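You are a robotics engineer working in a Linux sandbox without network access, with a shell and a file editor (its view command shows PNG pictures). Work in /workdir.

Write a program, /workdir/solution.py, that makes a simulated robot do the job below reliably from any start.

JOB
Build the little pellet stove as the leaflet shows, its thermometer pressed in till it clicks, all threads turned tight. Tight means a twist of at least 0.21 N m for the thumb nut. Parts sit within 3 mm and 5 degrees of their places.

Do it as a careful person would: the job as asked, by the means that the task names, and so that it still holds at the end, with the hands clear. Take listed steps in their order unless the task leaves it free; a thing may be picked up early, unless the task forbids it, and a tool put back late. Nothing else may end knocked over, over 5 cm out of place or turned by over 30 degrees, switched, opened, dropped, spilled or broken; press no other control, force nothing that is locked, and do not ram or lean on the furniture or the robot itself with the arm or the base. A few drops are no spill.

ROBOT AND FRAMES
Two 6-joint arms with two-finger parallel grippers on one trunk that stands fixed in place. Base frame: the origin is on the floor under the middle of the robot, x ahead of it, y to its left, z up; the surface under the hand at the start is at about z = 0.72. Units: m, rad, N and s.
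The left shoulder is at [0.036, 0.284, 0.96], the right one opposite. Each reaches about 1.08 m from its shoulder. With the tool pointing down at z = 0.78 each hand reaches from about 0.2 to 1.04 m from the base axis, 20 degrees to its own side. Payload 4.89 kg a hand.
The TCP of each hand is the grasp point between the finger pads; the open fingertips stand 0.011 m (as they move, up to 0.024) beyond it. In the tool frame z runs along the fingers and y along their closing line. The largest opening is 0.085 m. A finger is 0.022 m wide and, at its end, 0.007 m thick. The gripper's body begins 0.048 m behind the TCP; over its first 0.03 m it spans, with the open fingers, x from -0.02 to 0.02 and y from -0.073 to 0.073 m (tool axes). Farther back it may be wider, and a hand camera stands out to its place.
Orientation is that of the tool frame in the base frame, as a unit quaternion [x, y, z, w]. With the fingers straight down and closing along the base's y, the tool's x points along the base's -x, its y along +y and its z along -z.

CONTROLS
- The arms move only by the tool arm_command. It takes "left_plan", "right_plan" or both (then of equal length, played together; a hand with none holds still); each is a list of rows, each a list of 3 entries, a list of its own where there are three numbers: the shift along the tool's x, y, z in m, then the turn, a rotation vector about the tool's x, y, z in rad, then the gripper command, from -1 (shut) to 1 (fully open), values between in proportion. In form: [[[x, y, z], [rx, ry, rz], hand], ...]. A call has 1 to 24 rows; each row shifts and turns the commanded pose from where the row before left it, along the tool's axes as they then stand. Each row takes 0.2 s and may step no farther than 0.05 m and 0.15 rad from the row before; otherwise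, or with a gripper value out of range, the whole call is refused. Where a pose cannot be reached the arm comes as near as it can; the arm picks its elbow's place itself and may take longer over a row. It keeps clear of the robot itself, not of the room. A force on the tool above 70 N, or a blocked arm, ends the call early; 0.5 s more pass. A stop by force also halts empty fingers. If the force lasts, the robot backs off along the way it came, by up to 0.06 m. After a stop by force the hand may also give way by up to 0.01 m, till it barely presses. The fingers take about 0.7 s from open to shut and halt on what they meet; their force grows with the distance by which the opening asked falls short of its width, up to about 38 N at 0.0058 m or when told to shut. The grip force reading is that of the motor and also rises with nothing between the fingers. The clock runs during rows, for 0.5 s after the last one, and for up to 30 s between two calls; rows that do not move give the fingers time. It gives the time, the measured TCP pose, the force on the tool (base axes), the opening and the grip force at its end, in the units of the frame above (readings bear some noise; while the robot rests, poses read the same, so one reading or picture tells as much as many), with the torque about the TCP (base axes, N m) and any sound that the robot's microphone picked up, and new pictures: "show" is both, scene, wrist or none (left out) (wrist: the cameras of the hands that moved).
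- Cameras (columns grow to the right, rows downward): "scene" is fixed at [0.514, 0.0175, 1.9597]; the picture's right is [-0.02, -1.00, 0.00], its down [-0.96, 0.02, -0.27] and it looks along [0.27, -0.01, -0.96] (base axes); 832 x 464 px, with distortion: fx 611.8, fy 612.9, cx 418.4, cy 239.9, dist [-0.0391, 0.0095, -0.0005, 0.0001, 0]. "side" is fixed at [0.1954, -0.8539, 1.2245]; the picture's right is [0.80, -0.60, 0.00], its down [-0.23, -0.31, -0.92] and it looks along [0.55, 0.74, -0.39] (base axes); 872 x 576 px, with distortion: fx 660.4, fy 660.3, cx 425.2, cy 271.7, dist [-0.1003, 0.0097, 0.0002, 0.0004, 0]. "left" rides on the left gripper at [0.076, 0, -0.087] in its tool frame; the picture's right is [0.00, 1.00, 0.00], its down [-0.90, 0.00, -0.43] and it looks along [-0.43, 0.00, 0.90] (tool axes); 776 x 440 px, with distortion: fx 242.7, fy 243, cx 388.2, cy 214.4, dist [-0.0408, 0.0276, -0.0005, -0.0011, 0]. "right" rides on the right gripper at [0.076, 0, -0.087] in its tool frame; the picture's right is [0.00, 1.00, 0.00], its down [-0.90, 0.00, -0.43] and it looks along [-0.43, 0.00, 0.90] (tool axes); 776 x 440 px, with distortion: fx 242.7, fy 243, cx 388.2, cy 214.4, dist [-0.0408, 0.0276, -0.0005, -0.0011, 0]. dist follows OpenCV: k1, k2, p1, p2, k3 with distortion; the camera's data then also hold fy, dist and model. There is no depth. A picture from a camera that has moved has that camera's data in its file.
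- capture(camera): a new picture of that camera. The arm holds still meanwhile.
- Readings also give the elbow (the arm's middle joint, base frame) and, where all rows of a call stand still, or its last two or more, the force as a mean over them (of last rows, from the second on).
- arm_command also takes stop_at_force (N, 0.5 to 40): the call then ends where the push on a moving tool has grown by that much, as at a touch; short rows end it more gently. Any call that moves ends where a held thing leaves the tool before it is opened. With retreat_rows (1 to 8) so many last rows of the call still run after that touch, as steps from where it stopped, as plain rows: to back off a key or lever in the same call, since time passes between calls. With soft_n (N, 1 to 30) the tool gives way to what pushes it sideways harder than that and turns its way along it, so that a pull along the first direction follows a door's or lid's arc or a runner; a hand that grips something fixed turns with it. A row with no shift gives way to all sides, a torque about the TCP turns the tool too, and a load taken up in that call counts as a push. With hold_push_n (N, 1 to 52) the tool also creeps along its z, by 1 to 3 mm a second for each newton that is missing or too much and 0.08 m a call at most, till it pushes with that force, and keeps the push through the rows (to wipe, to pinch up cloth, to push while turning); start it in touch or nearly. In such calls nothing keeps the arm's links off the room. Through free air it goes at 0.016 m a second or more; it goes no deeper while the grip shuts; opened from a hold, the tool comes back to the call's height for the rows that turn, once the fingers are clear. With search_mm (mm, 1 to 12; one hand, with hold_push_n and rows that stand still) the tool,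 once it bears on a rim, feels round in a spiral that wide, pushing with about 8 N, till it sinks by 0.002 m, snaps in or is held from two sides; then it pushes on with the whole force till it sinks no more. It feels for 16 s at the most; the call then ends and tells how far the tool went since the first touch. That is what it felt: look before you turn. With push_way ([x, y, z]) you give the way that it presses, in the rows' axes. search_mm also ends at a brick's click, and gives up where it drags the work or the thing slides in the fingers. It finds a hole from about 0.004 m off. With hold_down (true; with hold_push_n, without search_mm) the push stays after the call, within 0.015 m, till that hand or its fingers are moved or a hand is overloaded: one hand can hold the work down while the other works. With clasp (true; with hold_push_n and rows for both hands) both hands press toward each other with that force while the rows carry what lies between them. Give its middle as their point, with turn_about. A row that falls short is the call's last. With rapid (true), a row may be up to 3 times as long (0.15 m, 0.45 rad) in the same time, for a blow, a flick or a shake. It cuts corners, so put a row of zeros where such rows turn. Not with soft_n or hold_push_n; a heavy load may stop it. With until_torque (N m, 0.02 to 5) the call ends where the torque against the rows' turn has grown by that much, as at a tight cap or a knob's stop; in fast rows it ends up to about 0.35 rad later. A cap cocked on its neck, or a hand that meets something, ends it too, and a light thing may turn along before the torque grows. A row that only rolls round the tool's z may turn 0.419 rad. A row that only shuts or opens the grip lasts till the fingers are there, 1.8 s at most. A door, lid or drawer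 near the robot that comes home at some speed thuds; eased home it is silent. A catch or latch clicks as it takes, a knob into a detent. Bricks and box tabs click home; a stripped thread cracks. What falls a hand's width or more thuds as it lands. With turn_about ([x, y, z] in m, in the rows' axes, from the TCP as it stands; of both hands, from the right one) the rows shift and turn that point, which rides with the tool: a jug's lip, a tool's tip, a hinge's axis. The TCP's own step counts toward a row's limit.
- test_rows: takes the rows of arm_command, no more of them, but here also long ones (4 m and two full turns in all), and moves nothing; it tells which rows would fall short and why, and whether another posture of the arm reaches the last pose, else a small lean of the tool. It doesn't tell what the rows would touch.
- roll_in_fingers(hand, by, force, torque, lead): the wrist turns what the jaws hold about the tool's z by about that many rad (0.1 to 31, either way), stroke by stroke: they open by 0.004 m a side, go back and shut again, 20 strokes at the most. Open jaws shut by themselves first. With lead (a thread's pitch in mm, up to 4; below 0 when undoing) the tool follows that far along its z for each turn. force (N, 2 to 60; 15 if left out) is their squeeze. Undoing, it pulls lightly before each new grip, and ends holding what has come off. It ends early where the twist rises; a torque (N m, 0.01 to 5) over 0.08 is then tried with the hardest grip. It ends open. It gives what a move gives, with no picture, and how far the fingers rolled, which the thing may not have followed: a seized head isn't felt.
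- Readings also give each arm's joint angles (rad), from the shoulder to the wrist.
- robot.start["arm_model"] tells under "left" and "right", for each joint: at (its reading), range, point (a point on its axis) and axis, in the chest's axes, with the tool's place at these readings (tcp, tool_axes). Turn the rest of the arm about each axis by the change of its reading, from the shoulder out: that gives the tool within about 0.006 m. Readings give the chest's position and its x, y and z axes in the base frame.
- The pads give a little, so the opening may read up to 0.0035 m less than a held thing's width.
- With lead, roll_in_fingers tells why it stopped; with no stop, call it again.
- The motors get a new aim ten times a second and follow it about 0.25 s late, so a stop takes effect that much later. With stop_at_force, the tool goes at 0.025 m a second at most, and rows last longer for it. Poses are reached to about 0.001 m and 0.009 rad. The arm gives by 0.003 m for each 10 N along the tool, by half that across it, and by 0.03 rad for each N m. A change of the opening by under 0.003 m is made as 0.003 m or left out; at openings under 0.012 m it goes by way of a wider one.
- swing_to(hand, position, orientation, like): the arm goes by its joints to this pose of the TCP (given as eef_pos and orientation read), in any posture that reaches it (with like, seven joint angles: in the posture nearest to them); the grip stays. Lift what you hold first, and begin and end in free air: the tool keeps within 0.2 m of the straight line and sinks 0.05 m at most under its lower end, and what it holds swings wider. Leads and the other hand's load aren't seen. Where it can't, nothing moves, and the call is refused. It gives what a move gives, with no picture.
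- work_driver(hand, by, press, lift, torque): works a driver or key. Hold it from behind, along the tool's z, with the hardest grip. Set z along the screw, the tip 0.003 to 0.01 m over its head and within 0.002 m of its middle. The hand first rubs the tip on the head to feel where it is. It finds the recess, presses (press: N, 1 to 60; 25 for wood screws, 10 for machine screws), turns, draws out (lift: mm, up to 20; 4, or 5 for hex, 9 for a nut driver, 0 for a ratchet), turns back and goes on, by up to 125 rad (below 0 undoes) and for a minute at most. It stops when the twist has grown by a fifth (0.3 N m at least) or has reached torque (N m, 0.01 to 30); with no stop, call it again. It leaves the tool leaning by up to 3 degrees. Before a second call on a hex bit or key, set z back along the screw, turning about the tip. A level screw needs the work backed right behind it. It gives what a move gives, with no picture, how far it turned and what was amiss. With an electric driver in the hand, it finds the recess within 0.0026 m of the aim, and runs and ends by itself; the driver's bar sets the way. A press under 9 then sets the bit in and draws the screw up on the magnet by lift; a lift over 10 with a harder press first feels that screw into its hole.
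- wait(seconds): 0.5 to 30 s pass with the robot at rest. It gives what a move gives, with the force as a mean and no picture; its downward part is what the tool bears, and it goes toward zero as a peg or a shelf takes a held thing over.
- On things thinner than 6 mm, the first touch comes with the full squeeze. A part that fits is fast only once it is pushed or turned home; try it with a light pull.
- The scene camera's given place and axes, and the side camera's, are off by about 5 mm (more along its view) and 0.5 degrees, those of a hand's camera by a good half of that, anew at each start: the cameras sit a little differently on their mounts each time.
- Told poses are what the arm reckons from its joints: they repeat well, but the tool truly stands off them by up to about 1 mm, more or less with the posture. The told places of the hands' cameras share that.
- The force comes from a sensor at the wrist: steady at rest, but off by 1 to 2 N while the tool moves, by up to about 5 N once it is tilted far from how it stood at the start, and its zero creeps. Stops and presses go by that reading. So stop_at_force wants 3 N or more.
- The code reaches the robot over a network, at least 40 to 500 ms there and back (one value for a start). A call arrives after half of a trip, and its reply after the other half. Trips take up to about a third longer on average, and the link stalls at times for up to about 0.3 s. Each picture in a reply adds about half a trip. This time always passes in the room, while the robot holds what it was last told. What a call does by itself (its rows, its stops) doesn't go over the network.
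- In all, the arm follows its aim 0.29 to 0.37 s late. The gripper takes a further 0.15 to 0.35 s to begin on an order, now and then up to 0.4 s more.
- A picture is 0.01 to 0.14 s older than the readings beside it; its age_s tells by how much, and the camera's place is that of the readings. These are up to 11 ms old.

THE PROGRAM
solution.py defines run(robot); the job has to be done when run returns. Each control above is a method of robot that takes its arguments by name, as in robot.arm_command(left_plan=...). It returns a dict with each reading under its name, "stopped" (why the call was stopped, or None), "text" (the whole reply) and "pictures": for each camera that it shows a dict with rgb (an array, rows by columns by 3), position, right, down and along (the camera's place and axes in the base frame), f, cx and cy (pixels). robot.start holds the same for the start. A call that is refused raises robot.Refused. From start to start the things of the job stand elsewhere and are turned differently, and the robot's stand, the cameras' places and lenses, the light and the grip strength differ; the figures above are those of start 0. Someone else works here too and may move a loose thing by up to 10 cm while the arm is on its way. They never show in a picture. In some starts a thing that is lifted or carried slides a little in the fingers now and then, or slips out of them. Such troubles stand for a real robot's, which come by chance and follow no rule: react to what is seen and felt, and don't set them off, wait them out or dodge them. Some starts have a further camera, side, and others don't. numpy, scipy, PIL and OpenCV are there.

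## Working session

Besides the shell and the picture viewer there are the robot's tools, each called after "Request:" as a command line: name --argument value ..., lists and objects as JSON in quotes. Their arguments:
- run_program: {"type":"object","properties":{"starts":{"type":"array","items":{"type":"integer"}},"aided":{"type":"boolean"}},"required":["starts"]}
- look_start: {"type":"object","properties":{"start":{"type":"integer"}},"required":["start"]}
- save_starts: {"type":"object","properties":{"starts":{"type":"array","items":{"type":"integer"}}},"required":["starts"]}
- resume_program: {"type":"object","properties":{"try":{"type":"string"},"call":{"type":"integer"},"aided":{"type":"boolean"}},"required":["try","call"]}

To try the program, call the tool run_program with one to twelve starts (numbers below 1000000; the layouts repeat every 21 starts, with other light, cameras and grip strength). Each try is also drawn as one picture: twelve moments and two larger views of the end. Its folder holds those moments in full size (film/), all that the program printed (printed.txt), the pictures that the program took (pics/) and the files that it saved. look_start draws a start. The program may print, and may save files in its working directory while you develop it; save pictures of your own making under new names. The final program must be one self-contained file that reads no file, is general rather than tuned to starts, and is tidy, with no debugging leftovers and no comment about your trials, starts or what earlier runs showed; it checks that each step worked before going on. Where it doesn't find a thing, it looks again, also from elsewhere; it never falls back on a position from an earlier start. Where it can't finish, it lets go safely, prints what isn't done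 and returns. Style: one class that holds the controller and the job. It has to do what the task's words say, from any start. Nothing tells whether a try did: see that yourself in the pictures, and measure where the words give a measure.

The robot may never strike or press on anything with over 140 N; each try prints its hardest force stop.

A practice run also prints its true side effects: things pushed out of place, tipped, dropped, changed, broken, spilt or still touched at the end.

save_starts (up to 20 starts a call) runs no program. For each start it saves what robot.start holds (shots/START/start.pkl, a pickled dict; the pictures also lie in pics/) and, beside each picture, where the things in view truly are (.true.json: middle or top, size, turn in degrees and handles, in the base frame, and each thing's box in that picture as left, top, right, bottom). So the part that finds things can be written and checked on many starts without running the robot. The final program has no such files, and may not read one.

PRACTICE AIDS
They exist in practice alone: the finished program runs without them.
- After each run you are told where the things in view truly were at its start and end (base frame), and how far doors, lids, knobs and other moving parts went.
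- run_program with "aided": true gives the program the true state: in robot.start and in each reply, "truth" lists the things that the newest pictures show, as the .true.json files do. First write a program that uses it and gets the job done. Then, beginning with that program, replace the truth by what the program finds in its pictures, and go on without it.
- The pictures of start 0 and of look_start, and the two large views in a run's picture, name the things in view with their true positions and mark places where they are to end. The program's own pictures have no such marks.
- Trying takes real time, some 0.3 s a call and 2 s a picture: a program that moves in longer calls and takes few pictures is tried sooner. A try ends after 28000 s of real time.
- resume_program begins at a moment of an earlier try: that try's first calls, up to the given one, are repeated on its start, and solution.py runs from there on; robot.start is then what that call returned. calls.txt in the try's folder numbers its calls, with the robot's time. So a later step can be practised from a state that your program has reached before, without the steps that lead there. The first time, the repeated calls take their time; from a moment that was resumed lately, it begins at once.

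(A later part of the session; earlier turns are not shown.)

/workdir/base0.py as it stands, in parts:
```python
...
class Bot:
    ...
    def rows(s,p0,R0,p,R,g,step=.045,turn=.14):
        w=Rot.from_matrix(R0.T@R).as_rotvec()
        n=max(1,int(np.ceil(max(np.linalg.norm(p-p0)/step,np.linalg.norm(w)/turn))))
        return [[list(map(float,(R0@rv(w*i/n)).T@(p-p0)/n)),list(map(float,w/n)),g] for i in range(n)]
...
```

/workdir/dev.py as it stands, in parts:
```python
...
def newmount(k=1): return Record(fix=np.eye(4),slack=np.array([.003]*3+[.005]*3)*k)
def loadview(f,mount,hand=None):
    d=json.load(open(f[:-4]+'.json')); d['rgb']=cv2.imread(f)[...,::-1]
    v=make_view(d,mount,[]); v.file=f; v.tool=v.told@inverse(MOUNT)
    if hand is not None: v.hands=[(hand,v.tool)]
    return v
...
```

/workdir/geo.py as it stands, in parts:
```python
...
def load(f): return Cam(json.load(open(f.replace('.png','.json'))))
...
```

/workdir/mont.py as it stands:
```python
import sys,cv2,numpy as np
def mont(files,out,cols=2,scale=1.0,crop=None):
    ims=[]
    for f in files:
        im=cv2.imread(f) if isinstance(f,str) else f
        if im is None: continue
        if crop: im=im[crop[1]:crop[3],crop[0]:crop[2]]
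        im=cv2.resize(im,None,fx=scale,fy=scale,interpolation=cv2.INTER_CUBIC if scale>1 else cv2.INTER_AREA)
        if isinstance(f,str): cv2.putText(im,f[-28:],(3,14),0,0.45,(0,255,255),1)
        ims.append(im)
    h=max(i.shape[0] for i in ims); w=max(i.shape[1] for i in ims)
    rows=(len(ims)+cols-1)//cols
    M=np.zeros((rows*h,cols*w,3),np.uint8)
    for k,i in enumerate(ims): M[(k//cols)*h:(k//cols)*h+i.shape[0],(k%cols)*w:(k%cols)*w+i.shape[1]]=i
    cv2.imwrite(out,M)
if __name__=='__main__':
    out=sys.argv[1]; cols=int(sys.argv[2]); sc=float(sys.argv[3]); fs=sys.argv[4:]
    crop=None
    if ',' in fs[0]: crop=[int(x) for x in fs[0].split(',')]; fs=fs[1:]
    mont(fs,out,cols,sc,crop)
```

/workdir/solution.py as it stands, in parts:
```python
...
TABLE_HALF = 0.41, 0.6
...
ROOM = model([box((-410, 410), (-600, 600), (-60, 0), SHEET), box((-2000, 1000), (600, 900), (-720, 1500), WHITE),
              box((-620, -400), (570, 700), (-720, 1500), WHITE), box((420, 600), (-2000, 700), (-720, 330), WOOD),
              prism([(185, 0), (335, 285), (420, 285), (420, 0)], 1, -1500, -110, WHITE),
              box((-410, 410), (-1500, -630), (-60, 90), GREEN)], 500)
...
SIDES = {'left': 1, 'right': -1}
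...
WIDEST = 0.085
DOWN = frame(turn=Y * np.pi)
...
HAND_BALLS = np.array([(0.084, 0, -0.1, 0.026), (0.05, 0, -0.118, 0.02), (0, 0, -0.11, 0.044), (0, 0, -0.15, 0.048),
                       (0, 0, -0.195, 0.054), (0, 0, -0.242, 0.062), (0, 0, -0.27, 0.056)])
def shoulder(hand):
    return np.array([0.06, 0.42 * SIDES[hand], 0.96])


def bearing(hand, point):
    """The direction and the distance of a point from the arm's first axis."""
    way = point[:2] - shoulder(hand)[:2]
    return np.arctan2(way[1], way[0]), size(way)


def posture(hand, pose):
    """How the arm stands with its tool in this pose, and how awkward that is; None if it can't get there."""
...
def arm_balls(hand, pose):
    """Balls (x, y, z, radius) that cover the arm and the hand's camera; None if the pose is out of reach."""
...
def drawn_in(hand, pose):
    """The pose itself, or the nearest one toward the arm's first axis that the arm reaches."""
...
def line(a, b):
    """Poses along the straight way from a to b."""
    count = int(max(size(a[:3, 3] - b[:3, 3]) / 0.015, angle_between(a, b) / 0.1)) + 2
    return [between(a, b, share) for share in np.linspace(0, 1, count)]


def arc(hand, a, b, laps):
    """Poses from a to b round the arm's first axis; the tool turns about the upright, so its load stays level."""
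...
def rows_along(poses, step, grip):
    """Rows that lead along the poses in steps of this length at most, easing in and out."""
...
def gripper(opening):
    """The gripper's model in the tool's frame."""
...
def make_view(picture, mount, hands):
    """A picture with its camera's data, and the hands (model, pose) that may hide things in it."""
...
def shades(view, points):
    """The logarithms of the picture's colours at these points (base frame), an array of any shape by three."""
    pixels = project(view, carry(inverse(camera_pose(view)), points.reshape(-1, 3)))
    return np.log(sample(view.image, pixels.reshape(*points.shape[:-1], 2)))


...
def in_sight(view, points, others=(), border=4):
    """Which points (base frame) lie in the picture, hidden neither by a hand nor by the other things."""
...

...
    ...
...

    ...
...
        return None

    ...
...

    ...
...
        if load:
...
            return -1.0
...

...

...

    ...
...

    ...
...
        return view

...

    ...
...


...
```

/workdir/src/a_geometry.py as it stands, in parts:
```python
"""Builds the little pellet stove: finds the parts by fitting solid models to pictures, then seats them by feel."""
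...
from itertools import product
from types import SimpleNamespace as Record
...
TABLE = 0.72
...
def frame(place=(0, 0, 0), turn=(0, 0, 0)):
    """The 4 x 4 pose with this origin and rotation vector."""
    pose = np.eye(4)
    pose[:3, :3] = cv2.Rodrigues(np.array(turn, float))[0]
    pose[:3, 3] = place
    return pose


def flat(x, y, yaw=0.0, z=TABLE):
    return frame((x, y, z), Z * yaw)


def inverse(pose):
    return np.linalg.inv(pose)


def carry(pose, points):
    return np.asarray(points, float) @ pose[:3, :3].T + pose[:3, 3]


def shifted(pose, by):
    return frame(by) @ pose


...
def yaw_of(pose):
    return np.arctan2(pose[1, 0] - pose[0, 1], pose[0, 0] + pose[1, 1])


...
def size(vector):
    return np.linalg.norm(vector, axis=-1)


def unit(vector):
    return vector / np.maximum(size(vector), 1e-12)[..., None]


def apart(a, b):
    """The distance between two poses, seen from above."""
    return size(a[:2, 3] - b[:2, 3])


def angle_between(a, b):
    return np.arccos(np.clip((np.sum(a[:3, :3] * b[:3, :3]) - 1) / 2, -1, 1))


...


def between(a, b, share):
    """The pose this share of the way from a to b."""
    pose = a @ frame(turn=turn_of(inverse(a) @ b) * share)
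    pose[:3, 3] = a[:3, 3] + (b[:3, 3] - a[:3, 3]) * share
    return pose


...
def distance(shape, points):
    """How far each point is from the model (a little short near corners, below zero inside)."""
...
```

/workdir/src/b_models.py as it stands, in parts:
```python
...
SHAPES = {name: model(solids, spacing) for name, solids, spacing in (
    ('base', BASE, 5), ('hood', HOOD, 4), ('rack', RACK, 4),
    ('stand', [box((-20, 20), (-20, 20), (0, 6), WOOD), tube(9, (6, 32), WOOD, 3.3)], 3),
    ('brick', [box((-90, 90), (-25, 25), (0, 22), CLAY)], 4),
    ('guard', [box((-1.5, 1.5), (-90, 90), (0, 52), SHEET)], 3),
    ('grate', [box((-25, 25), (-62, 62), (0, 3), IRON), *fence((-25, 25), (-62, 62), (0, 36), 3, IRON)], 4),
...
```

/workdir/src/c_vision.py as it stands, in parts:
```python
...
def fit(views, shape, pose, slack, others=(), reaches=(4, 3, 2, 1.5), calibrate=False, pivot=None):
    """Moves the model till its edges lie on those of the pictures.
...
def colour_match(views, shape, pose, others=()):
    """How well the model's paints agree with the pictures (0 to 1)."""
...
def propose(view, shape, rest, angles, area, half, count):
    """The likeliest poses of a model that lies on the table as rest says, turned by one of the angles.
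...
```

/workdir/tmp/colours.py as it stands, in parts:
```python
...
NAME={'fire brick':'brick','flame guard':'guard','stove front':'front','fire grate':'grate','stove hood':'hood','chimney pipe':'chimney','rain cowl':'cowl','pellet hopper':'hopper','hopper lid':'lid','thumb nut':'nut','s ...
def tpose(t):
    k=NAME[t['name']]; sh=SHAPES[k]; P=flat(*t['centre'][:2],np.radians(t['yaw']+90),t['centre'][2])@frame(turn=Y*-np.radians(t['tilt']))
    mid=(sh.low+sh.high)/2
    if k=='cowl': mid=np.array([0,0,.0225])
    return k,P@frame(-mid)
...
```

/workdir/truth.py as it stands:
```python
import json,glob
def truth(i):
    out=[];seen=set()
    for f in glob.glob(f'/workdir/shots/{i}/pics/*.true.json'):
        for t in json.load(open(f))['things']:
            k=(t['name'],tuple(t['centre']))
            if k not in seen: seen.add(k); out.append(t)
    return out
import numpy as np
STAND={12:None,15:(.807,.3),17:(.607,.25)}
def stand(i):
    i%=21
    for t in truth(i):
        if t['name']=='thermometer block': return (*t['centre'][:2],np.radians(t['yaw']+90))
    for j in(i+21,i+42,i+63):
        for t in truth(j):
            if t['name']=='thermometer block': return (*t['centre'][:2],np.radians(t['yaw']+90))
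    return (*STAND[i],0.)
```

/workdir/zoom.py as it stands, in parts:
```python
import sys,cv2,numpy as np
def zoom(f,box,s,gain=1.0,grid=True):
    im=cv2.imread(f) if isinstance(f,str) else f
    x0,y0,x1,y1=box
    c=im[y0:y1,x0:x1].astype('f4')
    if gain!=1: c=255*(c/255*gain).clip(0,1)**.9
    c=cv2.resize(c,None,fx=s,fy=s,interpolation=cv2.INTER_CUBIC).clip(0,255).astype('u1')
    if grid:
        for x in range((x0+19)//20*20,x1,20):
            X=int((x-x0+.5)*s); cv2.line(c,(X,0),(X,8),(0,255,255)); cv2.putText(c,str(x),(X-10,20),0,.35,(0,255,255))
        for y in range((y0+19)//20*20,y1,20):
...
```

```bash
cd /workdir && cat > src/d_control.py <<'EOF'
# ---------------------------------------------------------------- the robot at work

FAST, CARRYING, NEAR, FEELING, CREEPING = 0.045, 0.03, 0.012, 0.003, 0.001  # lengths of a row
STILL = [0, 0, 0]


class StoveBuilder:
    """The controller and the job. One hand works at a time; a setback in a step is raised as a RuntimeError."""

    def __init__(self, robot):
        self.robot = robot
        self.hand, self.load, self.in_hand = 'left', None, None
        self.opening = dict.fromkeys(SIDES, WIDEST)
        self.mounts = {camera: Record(fix=np.eye(4), slack=np.repeat((shift, turn), 3)) for camera, shift, turn
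                       in (('left', 0.003, 0.005), ('right', 0.003, 0.005), ('scene', 0.006, 0.009))}
        self.things, self.table, self.base = [], None, None
        self.note(robot.start)
        self.middle = (self.tools['left'][:3, 3] + self.tools['right'][:3, 3]) / 2
        self.rests = {hand: self.rest_pose(hand, bearing(hand, self.tools[hand][:3, 3])[0]) for hand in SIDES}

    # ------------------------------------------------------------ moving

    @property
    def tool(self):
        return self.tools[self.hand]

    def note(self, reply):
        """Keeps the readings of a reply."""
        self.reply = reply
        self.tools = {hand: frame(reply[f'{hand}_eef_pos'], Rotation.from_quat(reply[f'{hand}_orientation']).as_rotvec())
                      for hand in SIDES}
        self.width, self.force = reply[f'{self.hand}_gripper_width'], np.array(reply[f'{self.hand}_contact_force'])
        if self.load:
            self.load.pose = self.tool @ self.in_hand

    def grip_command(self):
        return 2 * self.opening[self.hand] / WIDEST - 1

    def play(self, rows, **options):
        """Plays rows on the working hand. Tells why it was stopped, if it was."""
        for first in range(0, len(rows), 24):
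            self.note(self.robot.arm_command(**{f'{self.hand}_plan': rows[first:first + 24]}, **options))
            if self.load and self.width < self.held_width - 0.0025:
                lost, self.load = self.load, None
                lost.known = False
                raise RuntimeError(f'the {lost.name} slipped out of the fingers')
            if self.reply['stopped']:
                return self.reply['stopped']
        return None

    def stand(self, rows=2, **options):
        return self.play([[STILL, STILL, self.grip_command()]] * rows, **options)

    def move(self, goal, step=NEAR, **options):
        """Goes straight to the goal. Tells why it was stopped, if it was."""
        if not posture(self.hand, goal):
            raise RuntimeError('a pose is out of reach')
        return self.play(rows_along([self.tool, goal], step, self.grip_command()), **options)

    def set_fingers(self, opening):
        self.opening[self.hand] = min(WIDEST, opening)
        self.stand(1)

    def release(self, opening):
        self.load = None
        self.set_fingers(opening)

    def clearance(self, hand, poses, opening, load=None, in_hand=None, without=()):
        """The least gap between the arm, with its load, and all else in these poses; -1 if one is out of reach."""
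        points = gripper(round(opening, 3)).points
        if load:
            points = np.vstack([points, carry(in_hand, load.shape.points[::2])])
        arms = [arm_balls(hand, pose) for pose in poses]
        if any(arm is None for arm in arms):
            return -1.0
        balls = np.vstack(arms + [np.c_[carry(pose, points), np.zeros(len(points))] for pose in poses])
        other = 'left' if hand == 'right' else 'right'
        idle = np.vstack([arm_balls(other, self.rests[other]), (*self.rests[other][:3, 3], 0.075), (0, 0, 0.9, 0.17)])
        outer = np.vstack([arm[9:] for arm in arms] + [(*pose[:3, 3], 0.075) for pose in poses])
        gap = np.min(size(outer[:, None, :3] - idle[:, :3]) - outer[:, 3:] - idle[:, 3])
        solids = [(t.shape, t.pose) for t in self.things if t is not load and t.known and not among(t, without)]
        for shape, pose in solids + ([] if self.table is None else [(ROOM, self.table)]):
            local = carry(inverse(pose), balls[:, :3])
            near = np.max(np.maximum(shape.low - local, local - shape.high), 1) < balls[:, 3] + 0.04
            if near.any():
                gap = min(gap, np.min(distance(shape, local[near]) - balls[near, 3]))
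        return min(gap, 0.04)

    def route(self, goal):
        """The legs of a clear way to the goal: up, across above all that stands on the table, and down."""
        hand, opening = self.hand, max(self.width, self.opening[self.hand])
        gap = partial(self.clearance, hand, opening=opening, load=self.load, in_hand=self.in_hand)
        hanging = carry(self.in_hand, self.load.shape.points) if self.load else np.zeros((0, 3))
        hanging = np.vstack([hanging, gripper(WIDEST).points, HAND_BALLS[0, :3] + 0.03 * X])
        ends = self.tool, goal
        needs = [min(0.015, gap([end])) - 0.003 for end in ends]
        if apart(*ends) < 0.04 and angle_between(*ends) < 0.4 and gap(line(*ends)) > min(needs):
            return [line(*ends)]
        for level, ahead in product(TABLE + np.array([0.14, 0.19, 0.24, 0.29, 0.34]), (0, 0.06, 0.14, 0.24)):
            tops = [drawn_in(hand, shifted(end, Z * max(0, level - carry(end, hanging)[:, 2].min()))) for end in ends]
            inner = [shifted(top, unit((self.rests[hand] - top)[:3, 3] * (1, 1, 0)) * ahead) for top in tops]
            up, down = (line(end, top) + line(top, via)[1:] for end, top, via in zip(ends, tops, inner))
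            if gap(up) > needs[0] and gap(down) > needs[1]:
                for laps in (0, 1, -1):
                    across = arc(hand, *inner, laps)
                    if gap(across) > min(0.025, gap(inner) - 0.003) > 0.004:
                        return [up + across + down[::-1]]
        raise RuntimeError('there is no clear way')

    def travel(self, goal):
        step = CARRYING if self.load else FAST
        if self.play([row for leg in self.route(goal) for row in rows_along(leg, step, self.grip_command())]):
            raise RuntimeError('the arm was stopped on its way')

    @staticmethod
    def rest_pose(hand, heading):
        return flat(*shoulder(hand)[:2], heading, 1.08) @ frame(X * 0.29, Z * 0.45 * SIDES[hand]) @ DOWN

    def rest(self):
        """Takes the working hand out of the way."""
        self.opening[self.hand] = WIDEST if self.width > 0.06 else self.opening[self.hand]
        if size(self.tool[:3, 3] - self.rests[self.hand][:3, 3]) > 0.02:
            self.travel(self.rests[self.hand])

    def use(self, hand):
        if hand != self.hand:
            self.rest()
            self.hand = hand
            self.note(self.reply)

    # ------------------------------------------------------------ looking

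    def view_of(self, camera, picture):
        hands = [camera] if camera in SIDES else SIDES
        view = make_view(picture, self.mounts[camera], [
            (gripper(round(min(WIDEST, self.reply[f'{hand}_gripper_width']), 3)), self.tools[hand]) for hand in hands])
        area, half = (flat(*self.middle[:2]), (0.3, 0.3)) if self.table is None else (self.table, TABLE_HALF)
        ground = carry(area, np.random.default_rng(0).uniform(-1, 1, (6000, 3)) * (*half, 0))
        ground = ground[in_sight(view, ground)]
        bare = ground[in_sight(view, ground, self.scenery())]
        ground = bare if len(bare) > 30 else ground
        view.grey = np.median(shades(view, ground) if len(ground) else np.log(view.image).reshape(-1, 3), 0)
        return view

    def look(self):
        """A picture of the working hand's camera, taken at rest."""
        self.stand(show='wrist')
        return self.view_of(self.hand, self.reply['pictures'][self.hand])

    def overview(self):
        self.rest()
        return self.view_of('scene', self.robot.capture(camera='scene')['pictures']['scene'])

    def scenery(self, *without):
        """The models and poses of the known things, which may hide others."""
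        return [(t.shape, t.pose) for t in self.things if t.known and not among(t, without)]

EOF
python3 - <<'EOF'
p='/workdir/src/a_geometry.py'; s=open(p).read()
s=s.replace("from functools import cache\n","from functools import cache, partial\n")
s=s.replace('''def between(a, b, share):''','''def among(thing, things):
    return any(thing is other for other in things)


def between(a, b, share):''')
open(p,'w').write(s)
EOF
cat > tmp/z_collect.py <<'EOF'

def run(robot):
    import pickle, time
    b = StoveBuilder(robot)
    t=time.time()
    b.rest(); b.use('right'); b.rest()
    p = robot.capture(camera='scene')['pictures']['scene']
    print({h:(b.tools[h][:3,3]-b.rests[h][:3,3]).round(4) for h in SIDES}, b.reply['time'], time.time()-t)
EOF
cat src/[a-d]*.py tmp/z_collect.py > solution.py; python3 -c "import solution"
```

```text
(no output)
```

Request:
run_program --starts '[0,1,2,3,4,5,6,7,8,9,10,12]'

```text
start 0: the program ran to its end; ended at 6 s after 3 calls; force stops 0; side effects: none; picture: runs/008_start0/film.png
truly, at the start (base frame, m): fire brick middle [0.817, -0.173, 0.731], turned -90.0 degrees; fire brick middle [0.819, -0.257, 0.731], turned -96.0 degrees; fire brick middle [0.817, -0.333, 0.731], turned -90.0 degrees; fire brick middle [0.775, -0.4, 0.731], turned -91.0 degrees; flame guard middle [0.965, -0.328, 0.752], turned -98.0 degrees; stove front middle [1.017, -0.336, 0.775], turned -98.0 degrees; fire grate middle [0.871, -0.491, 0.738], turned 14.0 degrees; stove hood middle [1.024, 0.36, 0.786], turned -91.0 degrees; chimney pipe middle [0.774, 0.281, 0.77], turned -75.0 degrees; rain cowl middle [0.687, 0.485, 0.742], turned -160.0 degrees; pellet hopper middle [0.639, 0.254, 0.748], turned -155.0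 degrees; hopper lid middle [0.595, 0.08, 0.734], turned -39.0 degrees; thumb nut middle [0.691, -0.022, 0.727], turned 91.0 degrees; thumb nut middle [0.817, 0.477, 0.727], turned -96.0 degrees; stove thermometer middle [0.603, 0.377, 0.738], turned 145.0 degrees; thermometer block middle [0.757, 0.2, 0.736], turned -90.0 degrees
truly, at the end (base frame, m): fire brick middle [0.817, -0.173, 0.731], turned -90.0 degrees; fire brick middle [0.819, -0.257, 0.731], turned -96.0 degrees; fire brick middle [0.817, -0.333, 0.731], turned -90.0 degrees; fire brick middle [0.775, -0.4, 0.731], turned -91.0 degrees; flame guard middle [0.965, -0.328, 0.752], turned -98.0 degrees; stove front middle [1.017, -0.336, 0.775], turned -98.0 degrees; fire grate middle [0.871, -0.491, 0.738], turned 14.0 degrees; stove hood middle [1.024, 0.36, 0.786], turned -91.0 degrees; chimney pipe middle [0.774, 0.281, 0.77], turned -75.0 degrees; rain cowl middle [0.687, 0.485, 0.742], turned -160.0 degrees; pellet hopper middle [0.639, 0.254, 0.748], turned -155.0 degrees; hopper lid middle [0.595, 0.08, 0.734], turned -39.0 degrees; thumb nut middle [0.691, -0.022, 0.727], turned 91.0 degrees; thumb nut middle [0.817, 0.477, 0.727], turned -96.0 degrees; stove thermometer middle [0.603, 0.377, 0.738], turned 145.0 degrees
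{'left': array([-0.0001, -0.0004,  0.0001]), 'right': array([-0.001 ,  0.0001, -0.0001])} 5.2 4.570072412490845

start 1: the program ran to its end; ended at 6 s after 3 calls; force stops 0; side effects: none; picture: runs/008_start1/film.png
truly, at the start (base frame, m): fire brick middle [0.858, -0.071, 0.731], turned -93.0 degrees; fire brick middle [0.845, -0.159, 0.731], turned -94.0 degrees; fire brick middle [0.867, -0.233, 0.731], turned -90.0 degrees; fire brick middle [0.841, -0.321, 0.731], turned -95.0 degrees; flame guard middle [0.994, -0.19, 0.752], turned -95.0 degrees; stove front middle [1.046, -0.194, 0.775], turned -95.0 degrees; fire grate middle [0.893, -0.414, 0.738], turned 5.0 degrees; stove hood middle [1.122, 0.48, 0.786], turned 83.0 degrees; chimney pipe middle [0.769, 0.387, 0.77], turned -158.0 degrees; rain cowl middle [0.883, 0.413, 0.742], turned 147.0 degrees; pellet hopper middle [0.825, 0.526, 0.748], turned -151.0 degrees; hopper lid middle [0.724, 0.23, 0.734], turned -21.0 degrees; thumb nut middle [0.722, 0.07, 0.727], turned -136.0 degrees; thumb nut middle [0.824, 0.64, 0.727], turned -163.0 degrees; stove thermometer middle [0.63, 0.458, 0.738], turned 139.0 degrees; thermometer block middle [0.807, 0.3, 0.736], turned -90.0 degrees
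truly, at the end (base frame, m): fire brick middle [0.858, -0.071, 0.731], turned -93.0 degrees; fire brick middle [0.845, -0.159, 0.731], turned -94.0 degrees; fire brick middle [0.867, -0.233, 0.731], turned -90.0 degrees; fire brick middle [0.841, -0.321, 0.731], turned -95.0 degrees; flame guard middle [0.994, -0.19, 0.752], turned -95.0 degrees; stove front middle [1.046, -0.194, 0.775], turned -95.0 degrees; fire grate middle [0.893, -0.414, 0.738], turned 5.0 degrees; stove hood middle [1.122, 0.48, 0.786], turned 83.0 degrees; chimney pipe middle [0.769, 0.387, 0.77], turned -158.0 degrees; rain cowl middle [0.883, 0.413, 0.742], turned 147.0 degrees; pellet hopper middle [0.825, 0.526, 0.748], turned -151.0 degrees; hopper lid middle [0.724, 0.23, 0.734], turned -21.0 degrees; thumb nut middle [0.722, 0.07, 0.727], turned -136.0 degrees; thumb nut middle [0.824, 0.64, 0.727], turned -163.0 degrees; stove thermometer middle [0.63, 0.458, 0.738], turned 139.0 degrees
{'left': array([0.0001, 0.0001, 0.0003]), 'right': array([-0.    , -0.0005, -0.0002])} 5.4 5.3046722412109375

start 2: the program ran to its end; ended at 6 s after 3 calls; force stops 0; side effects: none; picture: runs/008_start2/film.png
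truly, at the start (base frame, m): fire brick middle [0.638, 0.029, 0.731], turned 1.0 degrees; fire brick middle [0.691, -0.143, 0.731], turned -79.0 degrees; fire brick middle [0.596, -0.303, 0.731], turned -158.0 degrees; fire brick middle [0.765, -0.355, 0.731], turned -99.0 degrees; flame guard middle [0.915, -0.276, 0.752], turned -99.0 degrees; stove front middle [0.967, -0.284, 0.775], turned -99.0 degrees; fire grate middle [0.751, -0.505, 0.738], turned -111.0 degrees; stove hood middle [1.03, 0.426, 0.786], turned 1.0 degrees; chimney pipe middle [0.566, 0.344, 0.77], turned 148.0 degrees; rain cowl middle [0.52, 0.493, 0.742], turned 73.0 degrees; pellet hopper middle [0.613, 0.474, 0.748], turned -7.0 degrees; hopper lid middle [0.725, 0.33, 0.734], turned 155.0 degrees; thumb nut middle [0.81, 0.33, 0.727], turned 71.0 degrees; thumb nut middle [0.737, 0.405, 0.727], turned -136.0 degrees; stove thermometer middle [0.712, 0.563, 0.738], turned 60.0 degrees; thermometer block middle [0.707, 0.25, 0.736], turned -90.0 degrees
truly, at the end (base frame, m): fire brick middle [0.638, 0.029, 0.731], turned 1.0 degrees; fire brick middle [0.691, -0.143, 0.731], turned -79.0 degrees; fire brick middle [0.596, -0.303, 0.731], turned -158.0 degrees; fire brick middle [0.765, -0.355, 0.731], turned -99.0 degrees; flame guard middle [0.915, -0.276, 0.752], turned -99.0 degrees; stove front middle [0.967, -0.284, 0.775], turned -99.0 degrees; fire grate middle [0.751, -0.505, 0.738], turned -111.0 degrees; stove hood middle [1.03, 0.426, 0.786], turned 1.0 degrees; chimney pipe middle [0.566, 0.344, 0.77], turned 148.0 degrees; rain cowl middle [0.52, 0.493, 0.742], turned 73.0 degrees; pellet hopper middle [0.613, 0.474, 0.748], turned -7.0 degrees; hopper lid middle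 [0.725, 0.33, 0.734], turned 155.0 degrees; thumb nut middle [0.81, 0.33, 0.727], turned 71.0 degrees; thumb nut middle [0.737, 0.405, 0.727], turned -136.0 degrees; stove thermometer middle [0.712, 0.563, 0.738], turned 60.0 degrees
{'left': array([-0.0003, -0.0003,  0.0003]), 'right': array([-0.0003, -0.0001,  0.0003])} 5.2 4.5561323165893555

start 3: the program ran to its end; ended at 5 s after 3 calls; force stops 0; side effects: none; picture: runs/008_start3/film.png
truly, at the start (base frame, m): fire brick middle [0.763, -0.167, 0.731], turned 88.0 degrees; fire brick middle [0.747, -0.254, 0.731], turned 89.0 degrees; fire brick middle [0.802, -0.34, 0.731], turned -88.0 degrees; fire brick middle [0.765, -0.41, 0.731], turned -91.0 degrees; flame guard middle [0.948, -0.278, 0.752], turned -102.0 degrees; stove front middle [1.0, -0.289, 0.775], turned -102.0 degrees; fire grate middle [0.946, -0.474, 0.738], turned -28.0 degrees; stove hood middle [1.081, 0.408, 0.786], turned 138.0 degrees; chimney pipe middle [0.547, 0.454, 0.77], turned -174.0 degrees; rain cowl middle [0.768, 0.465, 0.742], turned -161.0 degrees; pellet hopper middle [0.806, 0.325, 0.748], turned -20.0 degrees; hopper lid middle [0.6, 0.274, 0.734], turned -18.0 degrees; thumb nut middle [0.691, 0.412, 0.727], turned -47.0 degrees; thumb nut middle [0.664, 0.507, 0.727], turned 138.0 degrees; stove thermometer middle [0.644, 0.192, 0.738], turned -66.0 degrees; thermometer block middle [0.757, 0.2, 0.736], turned -90.0 degrees
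truly, at the end (base frame, m): fire brick middle [0.763, -0.167, 0.731], turned 88.0 degrees; fire brick middle [0.747, -0.254, 0.731], turned 89.0 degrees; fire brick middle [0.802, -0.34, 0.731], turned -88.0 degrees; fire brick middle [0.765, -0.41, 0.731], turned -91.0 degrees; flame guard middle [0.948, -0.278, 0.752], turned -102.0 degrees; stove front middle [1.0, -0.289, 0.775], turned -102.0 degrees; fire grate middle [0.946, -0.474, 0.738], turned -28.0 degrees; stove hood middle [1.081, 0.408, 0.786], turned 138.0 degrees; chimney pipe middle [0.547, 0.454, 0.77], turned -174.0 degrees; rain cowl middle [0.768, 0.465, 0.742], turned -161.0 degrees; pellet hopper middle [0.806, 0.325, 0.748], turned -20.0 degrees; hopper lid middle [0.6, 0.274, 0.734], turned -18.0 degrees; thumb nut middle [0.691, 0.412, 0.727], turned -47.0 degrees; thumb nut middle [0.664, 0.507, 0.727], turned 138.0 degrees; stove thermometer middle [0.644, 0.192, 0.738], turned -66.0 degrees
{'left': array([-0.0002, -0.0007,  0.    ]), 'right': array([-0.    ,  0.0002, -0.0002])} 5.1 4.850529193878174

start 4: the program ran to its end; ended at 5 s after 3 calls; force stops 0; side effects: none; picture: runs/008_start4/film.png
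truly, at the start (base frame, m): fire brick middle [0.817, -0.173, 0.731], turned -90.0 degrees; fire brick middle [0.757, -0.265, 0.731], turned 92.0 degrees; fire brick middle [0.817, -0.333, 0.731], turned -90.0 degrees; fire brick middle [0.794, -0.42, 0.731], turned -91.0 degrees; flame guard middle [0.961, -0.26, 0.752], turned -110.0 degrees; stove front middle [1.01, -0.278, 0.775], turned -110.0 degrees; fire grate middle [0.782, -0.544, 0.738], turned -137.0 degrees; stove hood middle [0.964, 0.365, 0.786], turned -90.0 degrees; chimney pipe middle [0.847, 0.571, 0.77], turned -154.0 degrees; rain cowl middle [0.751, 0.463, 0.742], turned 141.0 degrees; pellet hopper middle [0.672, 0.208, 0.748], turned -6.0 degrees; hopper lid middle [0.723, 0.312, 0.734], turned -86.0 degrees; thumb nut middle [0.617, 0.319, 0.727], turned -44.0 degrees; thumb nut middle [0.677, 0.389, 0.727], turned 129.0 degrees; stove thermometer middle [0.695, 0.062, 0.738], turned -117.0 degrees; thermometer block middle [0.757, 0.2, 0.736], turned -90.0 degrees
truly, at the end (base frame, m): fire brick middle [0.817, -0.173, 0.731], turned -90.0 degrees; fire brick middle [0.757, -0.265, 0.731], turned 92.0 degrees; fire brick middle [0.817, -0.333, 0.731], turned -90.0 degrees; fire brick middle [0.794, -0.42, 0.731], turned -91.0 degrees; flame guard middle [0.961, -0.26, 0.752], turned -110.0 degrees; stove front middle [1.01, -0.278, 0.775], turned -110.0 degrees; fire grate middle [0.782, -0.544, 0.738], turned -137.0 degrees; stove hood middle [0.964, 0.365, 0.786], turned -90.0 degrees; chimney pipe middle [0.847, 0.571, 0.77], turned -154.0 degrees; rain cowl middle [0.751, 0.463, 0.742], turned 141.0 degrees; pellet hopper middle [0.672, 0.208, 0.748], turned -6.0 degrees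; hopper lid middle [0.723, 0.312, 0.734], turned -86.0 degrees; thumb nut middle [0.617, 0.319, 0.727], turned -44.0 degrees; thumb nut middle [0.677, 0.389, 0.727], turned 129.0 degrees; stove thermometer middle [0.695, 0.062, 0.738], turned -117.0 degrees
{'left': array([ 0.0001, -0.0005, -0.0006]), 'right': array([ 0.0005, -0.0008,  0.0004])} 5.2 5.464300870895386

start 5: the program ran to its end; ended at 5 s after 3 calls; force stops 0; side effects: none; picture: runs/008_start5/film.png
truly, at the start (base frame, m): fire brick middle [0.74, -0.07, 0.731], turned -89.0 degrees; fire brick middle [0.757, -0.146, 0.731], turned 90.0 degrees; fire brick middle [0.765, -0.237, 0.731], turned -97.0 degrees; fire brick middle [0.651, -0.351, 0.731], turned 66.0 degrees; flame guard middle [0.934, -0.233, 0.752], turned -87.0 degrees; stove front middle [0.986, -0.231, 0.775], turned -87.0 degrees; fire grate middle [0.815, -0.359, 0.738], turned 100.0 degrees; stove hood middle [0.915, 0.448, 0.786], turned 2.0 degrees; chimney pipe middle [0.594, 0.285, 0.77], turned -159.0 degrees; rain cowl middle [0.657, 0.497, 0.742], turned -42.0 degrees; pellet hopper middle [0.567, 0.564, 0.748], turned 89.0 degrees; hopper lid middle [0.697, 0.382, 0.734], turned -91.0 degrees; thumb nut middle [0.634, 0.382, 0.727], turned -169.0 degrees; thumb nut middle [0.951, 0.648, 0.727], turned -150.0 degrees; stove thermometer middle [0.621, 0.214, 0.738], turned 51.0 degrees; thermometer block middle [0.707, 0.3, 0.736], turned -90.0 degrees
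truly, at the end (base frame, m): fire brick middle [0.74, -0.07, 0.731], turned -89.0 degrees; fire brick middle [0.757, -0.146, 0.731], turned 90.0 degrees; fire brick middle [0.765, -0.237, 0.731], turned -97.0 degrees; fire brick middle [0.651, -0.351, 0.731], turned 66.0 degrees; flame guard middle [0.934, -0.233, 0.752], turned -87.0 degrees; stove front middle [0.986, -0.231, 0.775], turned -87.0 degrees; fire grate middle [0.815, -0.359, 0.738], turned 100.0 degrees; stove hood middle [0.915, 0.448, 0.786], turned 2.0 degrees; chimney pipe middle [0.594, 0.285, 0.77], turned -159.0 degrees; rain cowl middle [0.657, 0.497, 0.742], turned -42.0 degrees; pellet hopper middle [0.567, 0.564, 0.748], turned 89.0 degrees; hopper lid middle [0.697, 0.382, 0.734], turned -91.0 degrees; thumb nut middle [0.634, 0.382, 0.727], turned -169.0 degrees; thumb nut middle [0.951, 0.648, 0.727], turned -150.0 degrees; stove thermometer middle [0.621, 0.214, 0.738], turned 51.0 degrees
{'left': array([ 0.0002, -0.0002, -0.0004]), 'right': array([ 0.0001,  0.0003, -0.0007])} 4.4 3.8422138690948486

start 6: the program ran to its end; ended at 5 s after 3 calls; force stops 0; side effects: none; picture: runs/008_start6/film.png
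truly, at the start (base frame, m): fire brick middle [0.845, -0.172, 0.731], turned -92.0 degrees; fire brick middle [0.819, -0.269, 0.731], turned -87.0 degrees; fire brick middle [0.637, -0.07, 0.731], turned -179.0 degrees; fire brick middle [0.812, -0.396, 0.731], turned -86.0 degrees; flame guard middle [0.957, -0.33, 0.752], turned -78.0 degrees; stove front middle [1.008, -0.319, 0.775], turned -78.0 degrees; fire grate middle [0.763, -0.544, 0.738], turned -23.0 degrees; stove hood middle [1.056, 0.39, 0.786], turned 170.0 degrees; chimney pipe middle [0.564, 0.207, 0.77], turned -43.0 degrees; rain cowl middle [0.718, 0.455, 0.742], turned 58.0 degrees; pellet hopper middle [0.629, 0.549, 0.748], turned -90.0 degrees; hopper lid middle [0.72, 0.273, 0.734], turned 74.0 degrees; thumb nut middle [0.723, 0.347, 0.727], turned -60.0 degrees; thumb nut middle [0.968, 0.585, 0.727], turned 93.0 degrees; stove thermometer middle [0.664, 0.116, 0.738], turned 155.0 degrees; thermometer block middle [0.757, 0.2, 0.736], turned -90.0 degrees
truly, at the end (base frame, m): fire brick middle [0.845, -0.172, 0.731], turned -92.0 degrees; fire brick middle [0.819, -0.269, 0.731], turned -87.0 degrees; fire brick middle [0.637, -0.07, 0.731], turned -179.0 degrees; fire brick middle [0.812, -0.396, 0.731], turned -86.0 degrees; flame guard middle [0.957, -0.33, 0.752], turned -78.0 degrees; stove front middle [1.008, -0.319, 0.775], turned -78.0 degrees; fire grate middle [0.763, -0.544, 0.738], turned -23.0 degrees; stove hood middle [1.056, 0.39, 0.786], turned 170.0 degrees; chimney pipe middle [0.564, 0.207, 0.77], turned -43.0 degrees; rain cowl middle [0.718, 0.455, 0.742], turned 58.0 degrees; pellet hopper middle [0.629, 0.549, 0.748], turned -90.0 degrees; hopper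 lid middle [0.72, 0.273, 0.734], turned 74.0 degrees; thumb nut middle [0.723, 0.347, 0.727], turned -60.0 degrees; thumb nut middle [0.968, 0.585, 0.727], turned 93.0 degrees; stove thermometer middle [0.664, 0.116, 0.738], turned 155.0 degrees
{'left': array([ 0.0003,  0.0001, -0.0003]), 'right': array([-0.0004,  0.0005,  0.    ])} 4.8 3.955345869064331

start 7: the program ran to its end; ended at 6 s after 3 calls; force stops 0; side effects: none; picture: runs/008_start7/film.png
truly, at the start (base frame, m): fire brick middle [0.767, -0.223, 0.731], turned -90.0 degrees; fire brick middle [0.735, -0.302, 0.731], turned 87.0 degrees; fire brick middle [0.767, -0.393, 0.731], turned -92.0 degrees; fire brick middle [0.792, -0.464, 0.731], turned -88.0 degrees; flame guard middle [0.91, -0.282, 0.752], turned -108.0 degrees; stove front middle [0.96, -0.298, 0.775], turned -108.0 degrees; fire grate middle [0.711, -0.563, 0.738], turned -156.0 degrees; stove hood middle [1.023, 0.37, 0.786], turned -80.0 degrees; chimney pipe middle [0.743, 0.251, 0.77], turned 67.0 degrees; rain cowl middle [0.636, 0.419, 0.742], turned 60.0 degrees; pellet hopper middle [0.596, -0.025, 0.748], turned -5.0 degrees; hopper lid middle [0.58, 0.201, 0.734], turned 178.0 degrees; thumb nut middle [0.609, -0.154, 0.727], turned -3.0 degrees; thumb nut middle [0.607, 0.292, 0.727], turned -119.0 degrees; stove thermometer middle [0.636, 0.085, 0.738], turned 163.0 degrees; thermometer block middle [0.707, 0.15, 0.736], turned -90.0 degrees
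truly, at the end (base frame, m): fire brick middle [0.767, -0.223, 0.731], turned -90.0 degrees; fire brick middle [0.735, -0.302, 0.731], turned 87.0 degrees; fire brick middle [0.767, -0.393, 0.731], turned -92.0 degrees; fire brick middle [0.792, -0.464, 0.731], turned -88.0 degrees; flame guard middle [0.91, -0.282, 0.752], turned -108.0 degrees; stove front middle [0.96, -0.298, 0.775], turned -108.0 degrees; fire grate middle [0.711, -0.563, 0.738], turned -156.0 degrees; stove hood middle [1.023, 0.37, 0.786], turned -80.0 degrees; chimney pipe middle [0.743, 0.251, 0.77], turned 67.0 degrees; rain cowl middle [0.636, 0.419, 0.742], turned 60.0 degrees; pellet hopper middle [0.596, -0.025, 0.748], turned -5.0 degrees; hopper lid middle [0.58, 0.201, 0.734], turned 178.0 degrees; thumb nut middle [0.609, -0.154, 0.727], turned -3.0 degrees; thumb nut middle [0.607, 0.292, 0.727], turned -119.0 degrees; stove thermometer middle [0.636, 0.085, 0.738], turned 163.0 degrees
{'left': array([-0.0004,  0.0003, -0.0006]), 'right': array([ 0.0003,  0.0001, -0.0001])} 5.3 4.979636192321777

start 8: the program ran to its end; ended at 5 s after 3 calls; force stops 0; side effects: none; picture: runs/008_start8/film.png
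truly, at the start (base frame, m): fire brick middle [0.881, -0.073, 0.731], turned -90.0 degrees; fire brick middle [0.864, -0.179, 0.731], turned -79.0 degrees; fire brick middle [0.876, -0.321, 0.731], turned 95.0 degrees; fire brick middle [0.665, -0.206, 0.731], turned 10.0 degrees; flame guard middle [1.003, -0.251, 0.752], turned -91.0 degrees; stove front middle [1.056, -0.253, 0.775], turned -91.0 degrees; fire grate middle [0.831, -0.457, 0.738], turned -71.0 degrees; stove hood middle [1.02, 0.464, 0.786], turned -87.0 degrees; chimney pipe middle [0.701, 0.498, 0.77], turned -4.0 degrees; rain cowl middle [0.697, 0.632, 0.742], turned -117.0 degrees; pellet hopper middle [0.815, 0.422, 0.748], turned -100.0 degrees; hopper lid middle [0.699, 0.284, 0.734], turned 111.0 degrees; thumb nut middle [0.75, 0.564, 0.727], turned 99.0 degrees; thumb nut middle [0.82, 0.529, 0.727], turned -163.0 degrees; stove thermometer middle [0.719, 0.382, 0.738], turned -98.0 degrees; thermometer block middle [0.807, 0.3, 0.736], turned -90.0 degrees
truly, at the end (base frame, m): fire brick middle [0.881, -0.073, 0.731], turned -90.0 degrees; fire brick middle [0.864, -0.179, 0.731], turned -79.0 degrees; fire brick middle [0.876, -0.321, 0.731], turned 95.0 degrees; fire brick middle [0.665, -0.206, 0.731], turned 10.0 degrees; flame guard middle [1.003, -0.251, 0.752], turned -91.0 degrees; stove front middle [1.056, -0.253, 0.775], turned -91.0 degrees; fire grate middle [0.831, -0.457, 0.738], turned -71.0 degrees; stove hood middle [1.02, 0.464, 0.786], turned -87.0 degrees; chimney pipe middle [0.701, 0.498, 0.77], turned -4.0 degrees; rain cowl middle [0.697, 0.632, 0.742], turned -117.0 degrees; pellet hopper middle [0.815, 0.422, 0.748], turned -100.0 degrees; hopper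 lid middle [0.699, 0.284, 0.734], turned 111.0 degrees; thumb nut middle [0.75, 0.564, 0.727], turned 99.0 degrees; thumb nut middle [0.82, 0.529, 0.727], turned -163.0 degrees; stove thermometer middle [0.719, 0.382, 0.738], turned -98.0 degrees
{'left': array([ 0.0002, -0.0002,  0.0002]), 'right': array([-0.0003,  0.0002, -0.0003])} 5.0 4.269474506378174

start 9: the program ran to its end; ended at 6 s after 3 calls; force stops 0; side effects: none; picture: runs/008_start9/film.png
truly, at the start (base frame, m): fire brick middle [0.767, -0.173, 0.731], turned -90.0 degrees; fire brick middle [0.78, -0.259, 0.731], turned -93.0 degrees; fire brick middle [0.749, -0.341, 0.731], turned -93.0 degrees; fire brick middle [0.767, -0.413, 0.731], turned -90.0 degrees; flame guard middle [0.921, -0.3, 0.752], turned -72.0 degrees; stove front middle [0.971, -0.284, 0.775], turned -72.0 degrees; fire grate middle [0.887, -0.52, 0.738], turned 90.0 degrees; stove hood middle [0.923, 0.361, 0.786], turned -87.0 degrees; chimney pipe middle [0.965, 0.579, 0.77], turned 159.0 degrees; rain cowl middle [0.709, 0.484, 0.742], turned 133.0 degrees; pellet hopper middle [0.599, 0.258, 0.748], turned 86.0 degrees; hopper lid middle [0.544, 0.426, 0.734], turned -73.0 degrees; thumb nut middle [0.648, 0.104, 0.727], turned -118.0 degrees; thumb nut middle [0.677, 0.562, 0.727], turned 176.0 degrees; stove thermometer middle [0.625, 0.381, 0.738], turned 51.0 degrees; thermometer block middle [0.707, 0.2, 0.736], turned -90.0 degrees
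truly, at the end (base frame, m): fire brick middle [0.767, -0.173, 0.731], turned -90.0 degrees; fire brick middle [0.78, -0.259, 0.731], turned -93.0 degrees; fire brick middle [0.749, -0.341, 0.731], turned -93.0 degrees; fire brick middle [0.767, -0.413, 0.731], turned -90.0 degrees; flame guard middle [0.921, -0.3, 0.752], turned -72.0 degrees; stove front middle [0.971, -0.284, 0.775], turned -72.0 degrees; fire grate middle [0.887, -0.52, 0.738], turned 90.0 degrees; stove hood middle [0.923, 0.361, 0.786], turned -87.0 degrees; chimney pipe middle [0.965, 0.579, 0.77], turned 159.0 degrees; rain cowl middle [0.709, 0.484, 0.742], turned 133.0 degrees; pellet hopper middle [0.599, 0.258, 0.748], turned 86.0 degrees; hopper lid middle [0.544, 0.426, 0.734], turned -73.0 degrees; thumb nut middle [0.648, 0.104, 0.727], turned -118.0 degrees; thumb nut middle [0.677, 0.562, 0.727], turned 176.0 degrees; stove thermometer middle [0.625, 0.381, 0.738], turned 51.0 degrees
{'left': array([-0.0002, -0.0001, -0.0001]), 'right': array([-0.0004,  0.0004, -0.0006])} 5.2 4.828462839126587

start 10: the program ran to its end; ended at 6 s after 3 calls; force stops 0; side effects: none; picture: runs/008_start10/film.png
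truly, at the start (base frame, m): fire brick middle [0.803, -0.233, 0.731], turned -89.0 degrees; fire brick middle [0.667, -0.444, 0.731], turned -172.0 degrees; fire brick middle [0.812, -0.311, 0.731], turned -87.0 degrees; fire brick middle [0.821, -0.42, 0.731], turned -88.0 degrees; flame guard middle [0.977, -0.255, 0.752], turned -107.0 degrees; stove front middle [1.028, -0.27, 0.775], turned -107.0 degrees; fire grate middle [0.799, -0.536, 0.738], turned -40.0 degrees; stove hood middle [1.043, 0.384, 0.786], turned -95.0 degrees; chimney pipe middle [0.715, 0.525, 0.77], turned 16.0 degrees; rain cowl middle [0.822, 0.575, 0.742], turned -70.0 degrees; pellet hopper middle [0.596, 0.082, 0.748], turned 57.0 degrees; hopper lid middle [0.782, 0.316, 0.734], turned 110.0 degrees; thumb nut middle [0.592, 0.249, 0.727], turned -134.0 degrees; thumb nut middle [0.809, 0.501, 0.727], turned -154.0 degrees; stove thermometer middle [0.666, -0.021, 0.738], turned -7.0 degrees; thermometer block middle [0.757, 0.2, 0.736], turned -90.0 degrees
truly, at the end (base frame, m): fire brick middle [0.803, -0.233, 0.731], turned -89.0 degrees; fire brick middle [0.667, -0.444, 0.731], turned -172.0 degrees; fire brick middle [0.812, -0.311, 0.731], turned -87.0 degrees; fire brick middle [0.821, -0.42, 0.731], turned -88.0 degrees; flame guard middle [0.977, -0.255, 0.752], turned -107.0 degrees; stove front middle [1.028, -0.27, 0.775], turned -107.0 degrees; fire grate middle [0.799, -0.536, 0.738], turned -40.0 degrees; stove hood middle [1.043, 0.384, 0.786], turned -95.0 degrees; chimney pipe middle [0.715, 0.525, 0.77], turned 16.0 degrees; rain cowl middle [0.822, 0.575, 0.742], turned -70.0 degrees; pellet hopper middle [0.596, 0.082, 0.748], turned 57.0 degrees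; hopper lid middle [0.782, 0.316, 0.734], turned 110.0 degrees; thumb nut middle [0.592, 0.249, 0.727], turned -134.0 degrees; thumb nut middle [0.809, 0.501, 0.727], turned -154.0 degrees; stove thermometer middle [0.666, -0.021, 0.738], turned -7.0 degrees
{'left': array([-0.0001, -0.0003,  0.    ]), 'right': array([0.0001, 0.0008, 0.0004])} 5.6 5.1822991371154785

start 12: the program ran to its end; ended at 7 s after 3 calls; force stops 0; side effects: none; picture: runs/008_start12/film.png
truly, at the start (base frame, m): fire brick middle [0.361, -0.714, 0.731], turned -144.0 degrees; fire brick middle [0.39, -0.471, 0.731], turned -48.0 degrees; fire brick middle [0.225, -0.734, 0.731], turned -119.0 degrees; fire brick middle [0.085, -0.774, 0.731], turned 53.0 degrees; flame guard middle [0.394, -0.918, 0.752], turned -140.0 degrees; stove front middle [0.427, -0.958, 0.775], turned -140.0 degrees; fire grate middle [0.288, -0.93, 0.738], turned 44.0 degrees; stove hood middle [0.863, -0.419, 0.786], turned -134.0 degrees; chimney pipe middle [0.939, -0.197, 0.77], turned 51.0 degrees; rain cowl middle [0.821, -0.127, 0.742], turned -164.0 degrees; pellet hopper middle [0.635, -0.107, 0.748], turned 137.0 degrees; hopper lid middle [0.756, -0.207, 0.734], turned 117.0 degrees; thumb nut middle [0.618, -0.233, 0.727], turned -176.0 degrees; thumb nut middle [1.051, -0.341, 0.727], turned 144.0 degrees; stove thermometer middle [0.579, -0.318, 0.738], turned -43.0 degrees; slotted block middle [0.415, -0.944, 0.732], turned -140.0 degrees
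truly, at the end (base frame, m): fire brick middle [0.361, -0.714, 0.731], turned -144.0 degrees; fire brick middle [0.39, -0.471, 0.731], turned -48.0 degrees; fire brick middle [0.225, -0.734, 0.731], turned -119.0 degrees; fire brick middle [0.085, -0.774, 0.731], turned 53.0 degrees; flame guard middle [0.394, -0.918, 0.752], turned -140.0 degrees; stove front middle [0.427, -0.958, 0.775], turned -140.0 degrees; fire grate middle [0.288, -0.93, 0.738], turned 44.0 degrees; stove hood middle [0.863, -0.419, 0.786], turned -134.0 degrees; chimney pipe middle [0.939, -0.197, 0.77], turned 51.0 degrees; rain cowl middle [0.821, -0.127, 0.742], turned -164.0 degrees; pellet hopper middle [0.635, -0.107, 0.748], turned 137.0 degrees; hopper lid middle [0.756, -0.207, 0.734], turned 117.0 degrees; thumb nut middle [0.618, -0.233, 0.727], turned -176.0 degrees; thumb nut middle [1.051, -0.341, 0.727], turned 144.0 degrees; stove thermometer middle [0.579, -0.318, 0.738], turned -43.0 degrees
{'left': array([ 0.0003, -0.0002, -0.0005]), 'right': array([-0.0002, -0.0005,  0.0001])} 6.4 5.425028324127197
```

```bash
cd /workdir && ls runs/008_start0/pics && cat > tmp/det.py <<'EOF'
import sys; sys.path.insert(0,'/workdir'); sys.path.insert(0,'/workdir/tmp')
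from dev import *
from truth import *
from colours import tpose,NAME
TURNS=dict(base=1,hood=1,rack=2,stand=4,brick=2,guard=2,grate=2,front=1)
kinds=sys.argv[1].split(',')
for i in map(int,sys.argv[2:]):
    v=loadview(sorted(glob.glob(f'/workdir/runs/00[89]_start{i}/pics/*_scene.png'))[-1],newmount())
    S=flat(*stand(i)) if i%21!=12 else flat(.6,-.4,-.8)
    g=carry(S,np.random.default_rng(0).uniform((-.28,-.77,0),(.54,.43,0),(2000,3))); v.grey=np.median(shades(v,g[in_sight(v,g)]),0)
    T=[tpose(t) for t in truth(i) if t['name'] in NAME]
    for k in kinds:
        sh=SHAPES[k]
        t0=time.time(); n=TURNS.get(k); ang=np.arange(0,2*np.pi/n,.07) if n else [0.]
        rest=frame((0,0,.006),-Y*.06) if k in('guard','front') else np.eye(4)
        C=propose(v,sh,rest,ang,S@frame((.13,-.17,0)),(.41,.6),6 if k=='brick' else 3); t1=time.time(); out=''
        for P in C:
            P,s=fit([v],sh,P,[.005,.005,0,0,0,.05 if n else 0],reaches=(5,4,3,2,1.5)); c=colour_match([v],sh,P)
            d=min([apart(P,Q) for kk,Q in T if kk==k],default=9)
            out+=f" {'*' if d<.025 else ' '}{s:.2f}x{c:.2f}"
            if k=='base': out+=f" {carry(inverse(S),P[:3,3])[:2].round(3)} {np.degrees(yaw_of(inverse(S)@P)):.1f}"
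        print(f'{i} {k:8s}',out)
EOF
python3 tmp/det.py base,front 0 1 2 3 4 5 6 7 8 9 10 12
```

```text
000_left.json
000_left.png
000_right.json
000_right.png
000_scene.json
000_scene.png
000_side.json
000_side.png
004_scene.json
004_scene.png
0 base       0.42x0.90 [ 0.136 -0.167] -2.2  0.43x0.89 [ 0.146 -0.175] 2.2  0.31x0.88 [ 0.133 -0.183] 5.2
0 front      0.42x0.48 *0.78x0.75  0.44x0.49
1 base       0.39x0.92 [ 0.131 -0.18 ] -3.3  0.42x0.92 [ 0.112 -0.186] -2.7  0.52x0.92 [ 0.123 -0.174] 0.8
1 front      0.46x0.42  0.53x0.59  0.48x0.56
2 base       0.39x0.90 [ 0.124 -0.17 ] -4.9  0.25x0.75 [ 0.061 -0.135] 93.8  0.37x0.89 [ 0.139 -0.178] 0.1
2 front      0.41x0.58  0.48x0.62  0.46x0.66
3 base       0.39x0.92 [ 0.114 -0.168] -2.5  0.40x0.92 [ 0.112 -0.187] 0.2  0.43x0.92 [ 0.133 -0.162] -0.0
3 front      0.55x0.36  0.56x0.60  0.55x0.37
4 base       0.55x0.90 [ 0.133 -0.169] 0.1  0.34x0.90 [ 0.12 -0.17] 0.2  0.29x0.88 [ 0.14  -0.191] -4.2
4 front      0.60x0.30  0.60x0.31  0.61x0.35
5 base       0.42x0.88 [ 0.132 -0.174] 2.3  0.28x0.86 [ 0.125 -0.158] -4.6  0.46x0.87 [ 0.147 -0.173] 0.0
5 front      0.47x0.62  0.49x0.61  0.53x0.61
6 base       0.58x0.89 [ 0.138 -0.156] -0.1  0.29x0.86 [ 0.117 -0.157] -2.0  0.34x0.88 [ 0.149 -0.167] -1.7
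6 front      0.41x0.52  0.42x0.52  0.39x0.50
7 base       0.41x0.92 [ 0.119 -0.168] 2.6  0.42x0.91 [ 0.118 -0.185] 0.1  0.41x0.94 [ 0.14  -0.177] -3.8
7 front      0.51x0.61  0.72x0.57  0.59x0.32
8 base       0.58x0.88 [ 0.144 -0.166] 0.2  0.35x0.87 [ 0.134 -0.15 ] -7.2  0.34x0.87 [ 0.129 -0.17 ] 3.3
8 front      0.48x0.69  0.54x0.58  0.57x0.67
9 base       0.41x0.91 [ 0.131 -0.187] 0.5  0.43x0.92 [ 0.148 -0.186] 2.7  0.52x0.90 [ 0.142 -0.199] 0.2
9 front     *0.74x0.70  0.37x0.36  0.75x0.70
10 base       0.45x0.85 [ 0.114 -0.17 ] 0.5  0.43x0.85 [ 0.113 -0.148] 0.6  0.40x0.86 [ 0.135 -0.147] 0.6
10 front      0.56x0.33  0.57x0.33  0.72x0.31
12 base       0.60x0.91 [ 0.13  -0.158] 0.7  0.34x0.88 [ 0.119 -0.167] 0.7  0.48x0.89 [ 0.131 -0.167] 0.9
12 front      0.52x0.64  0.53x0.69 *0.83x0.67
```

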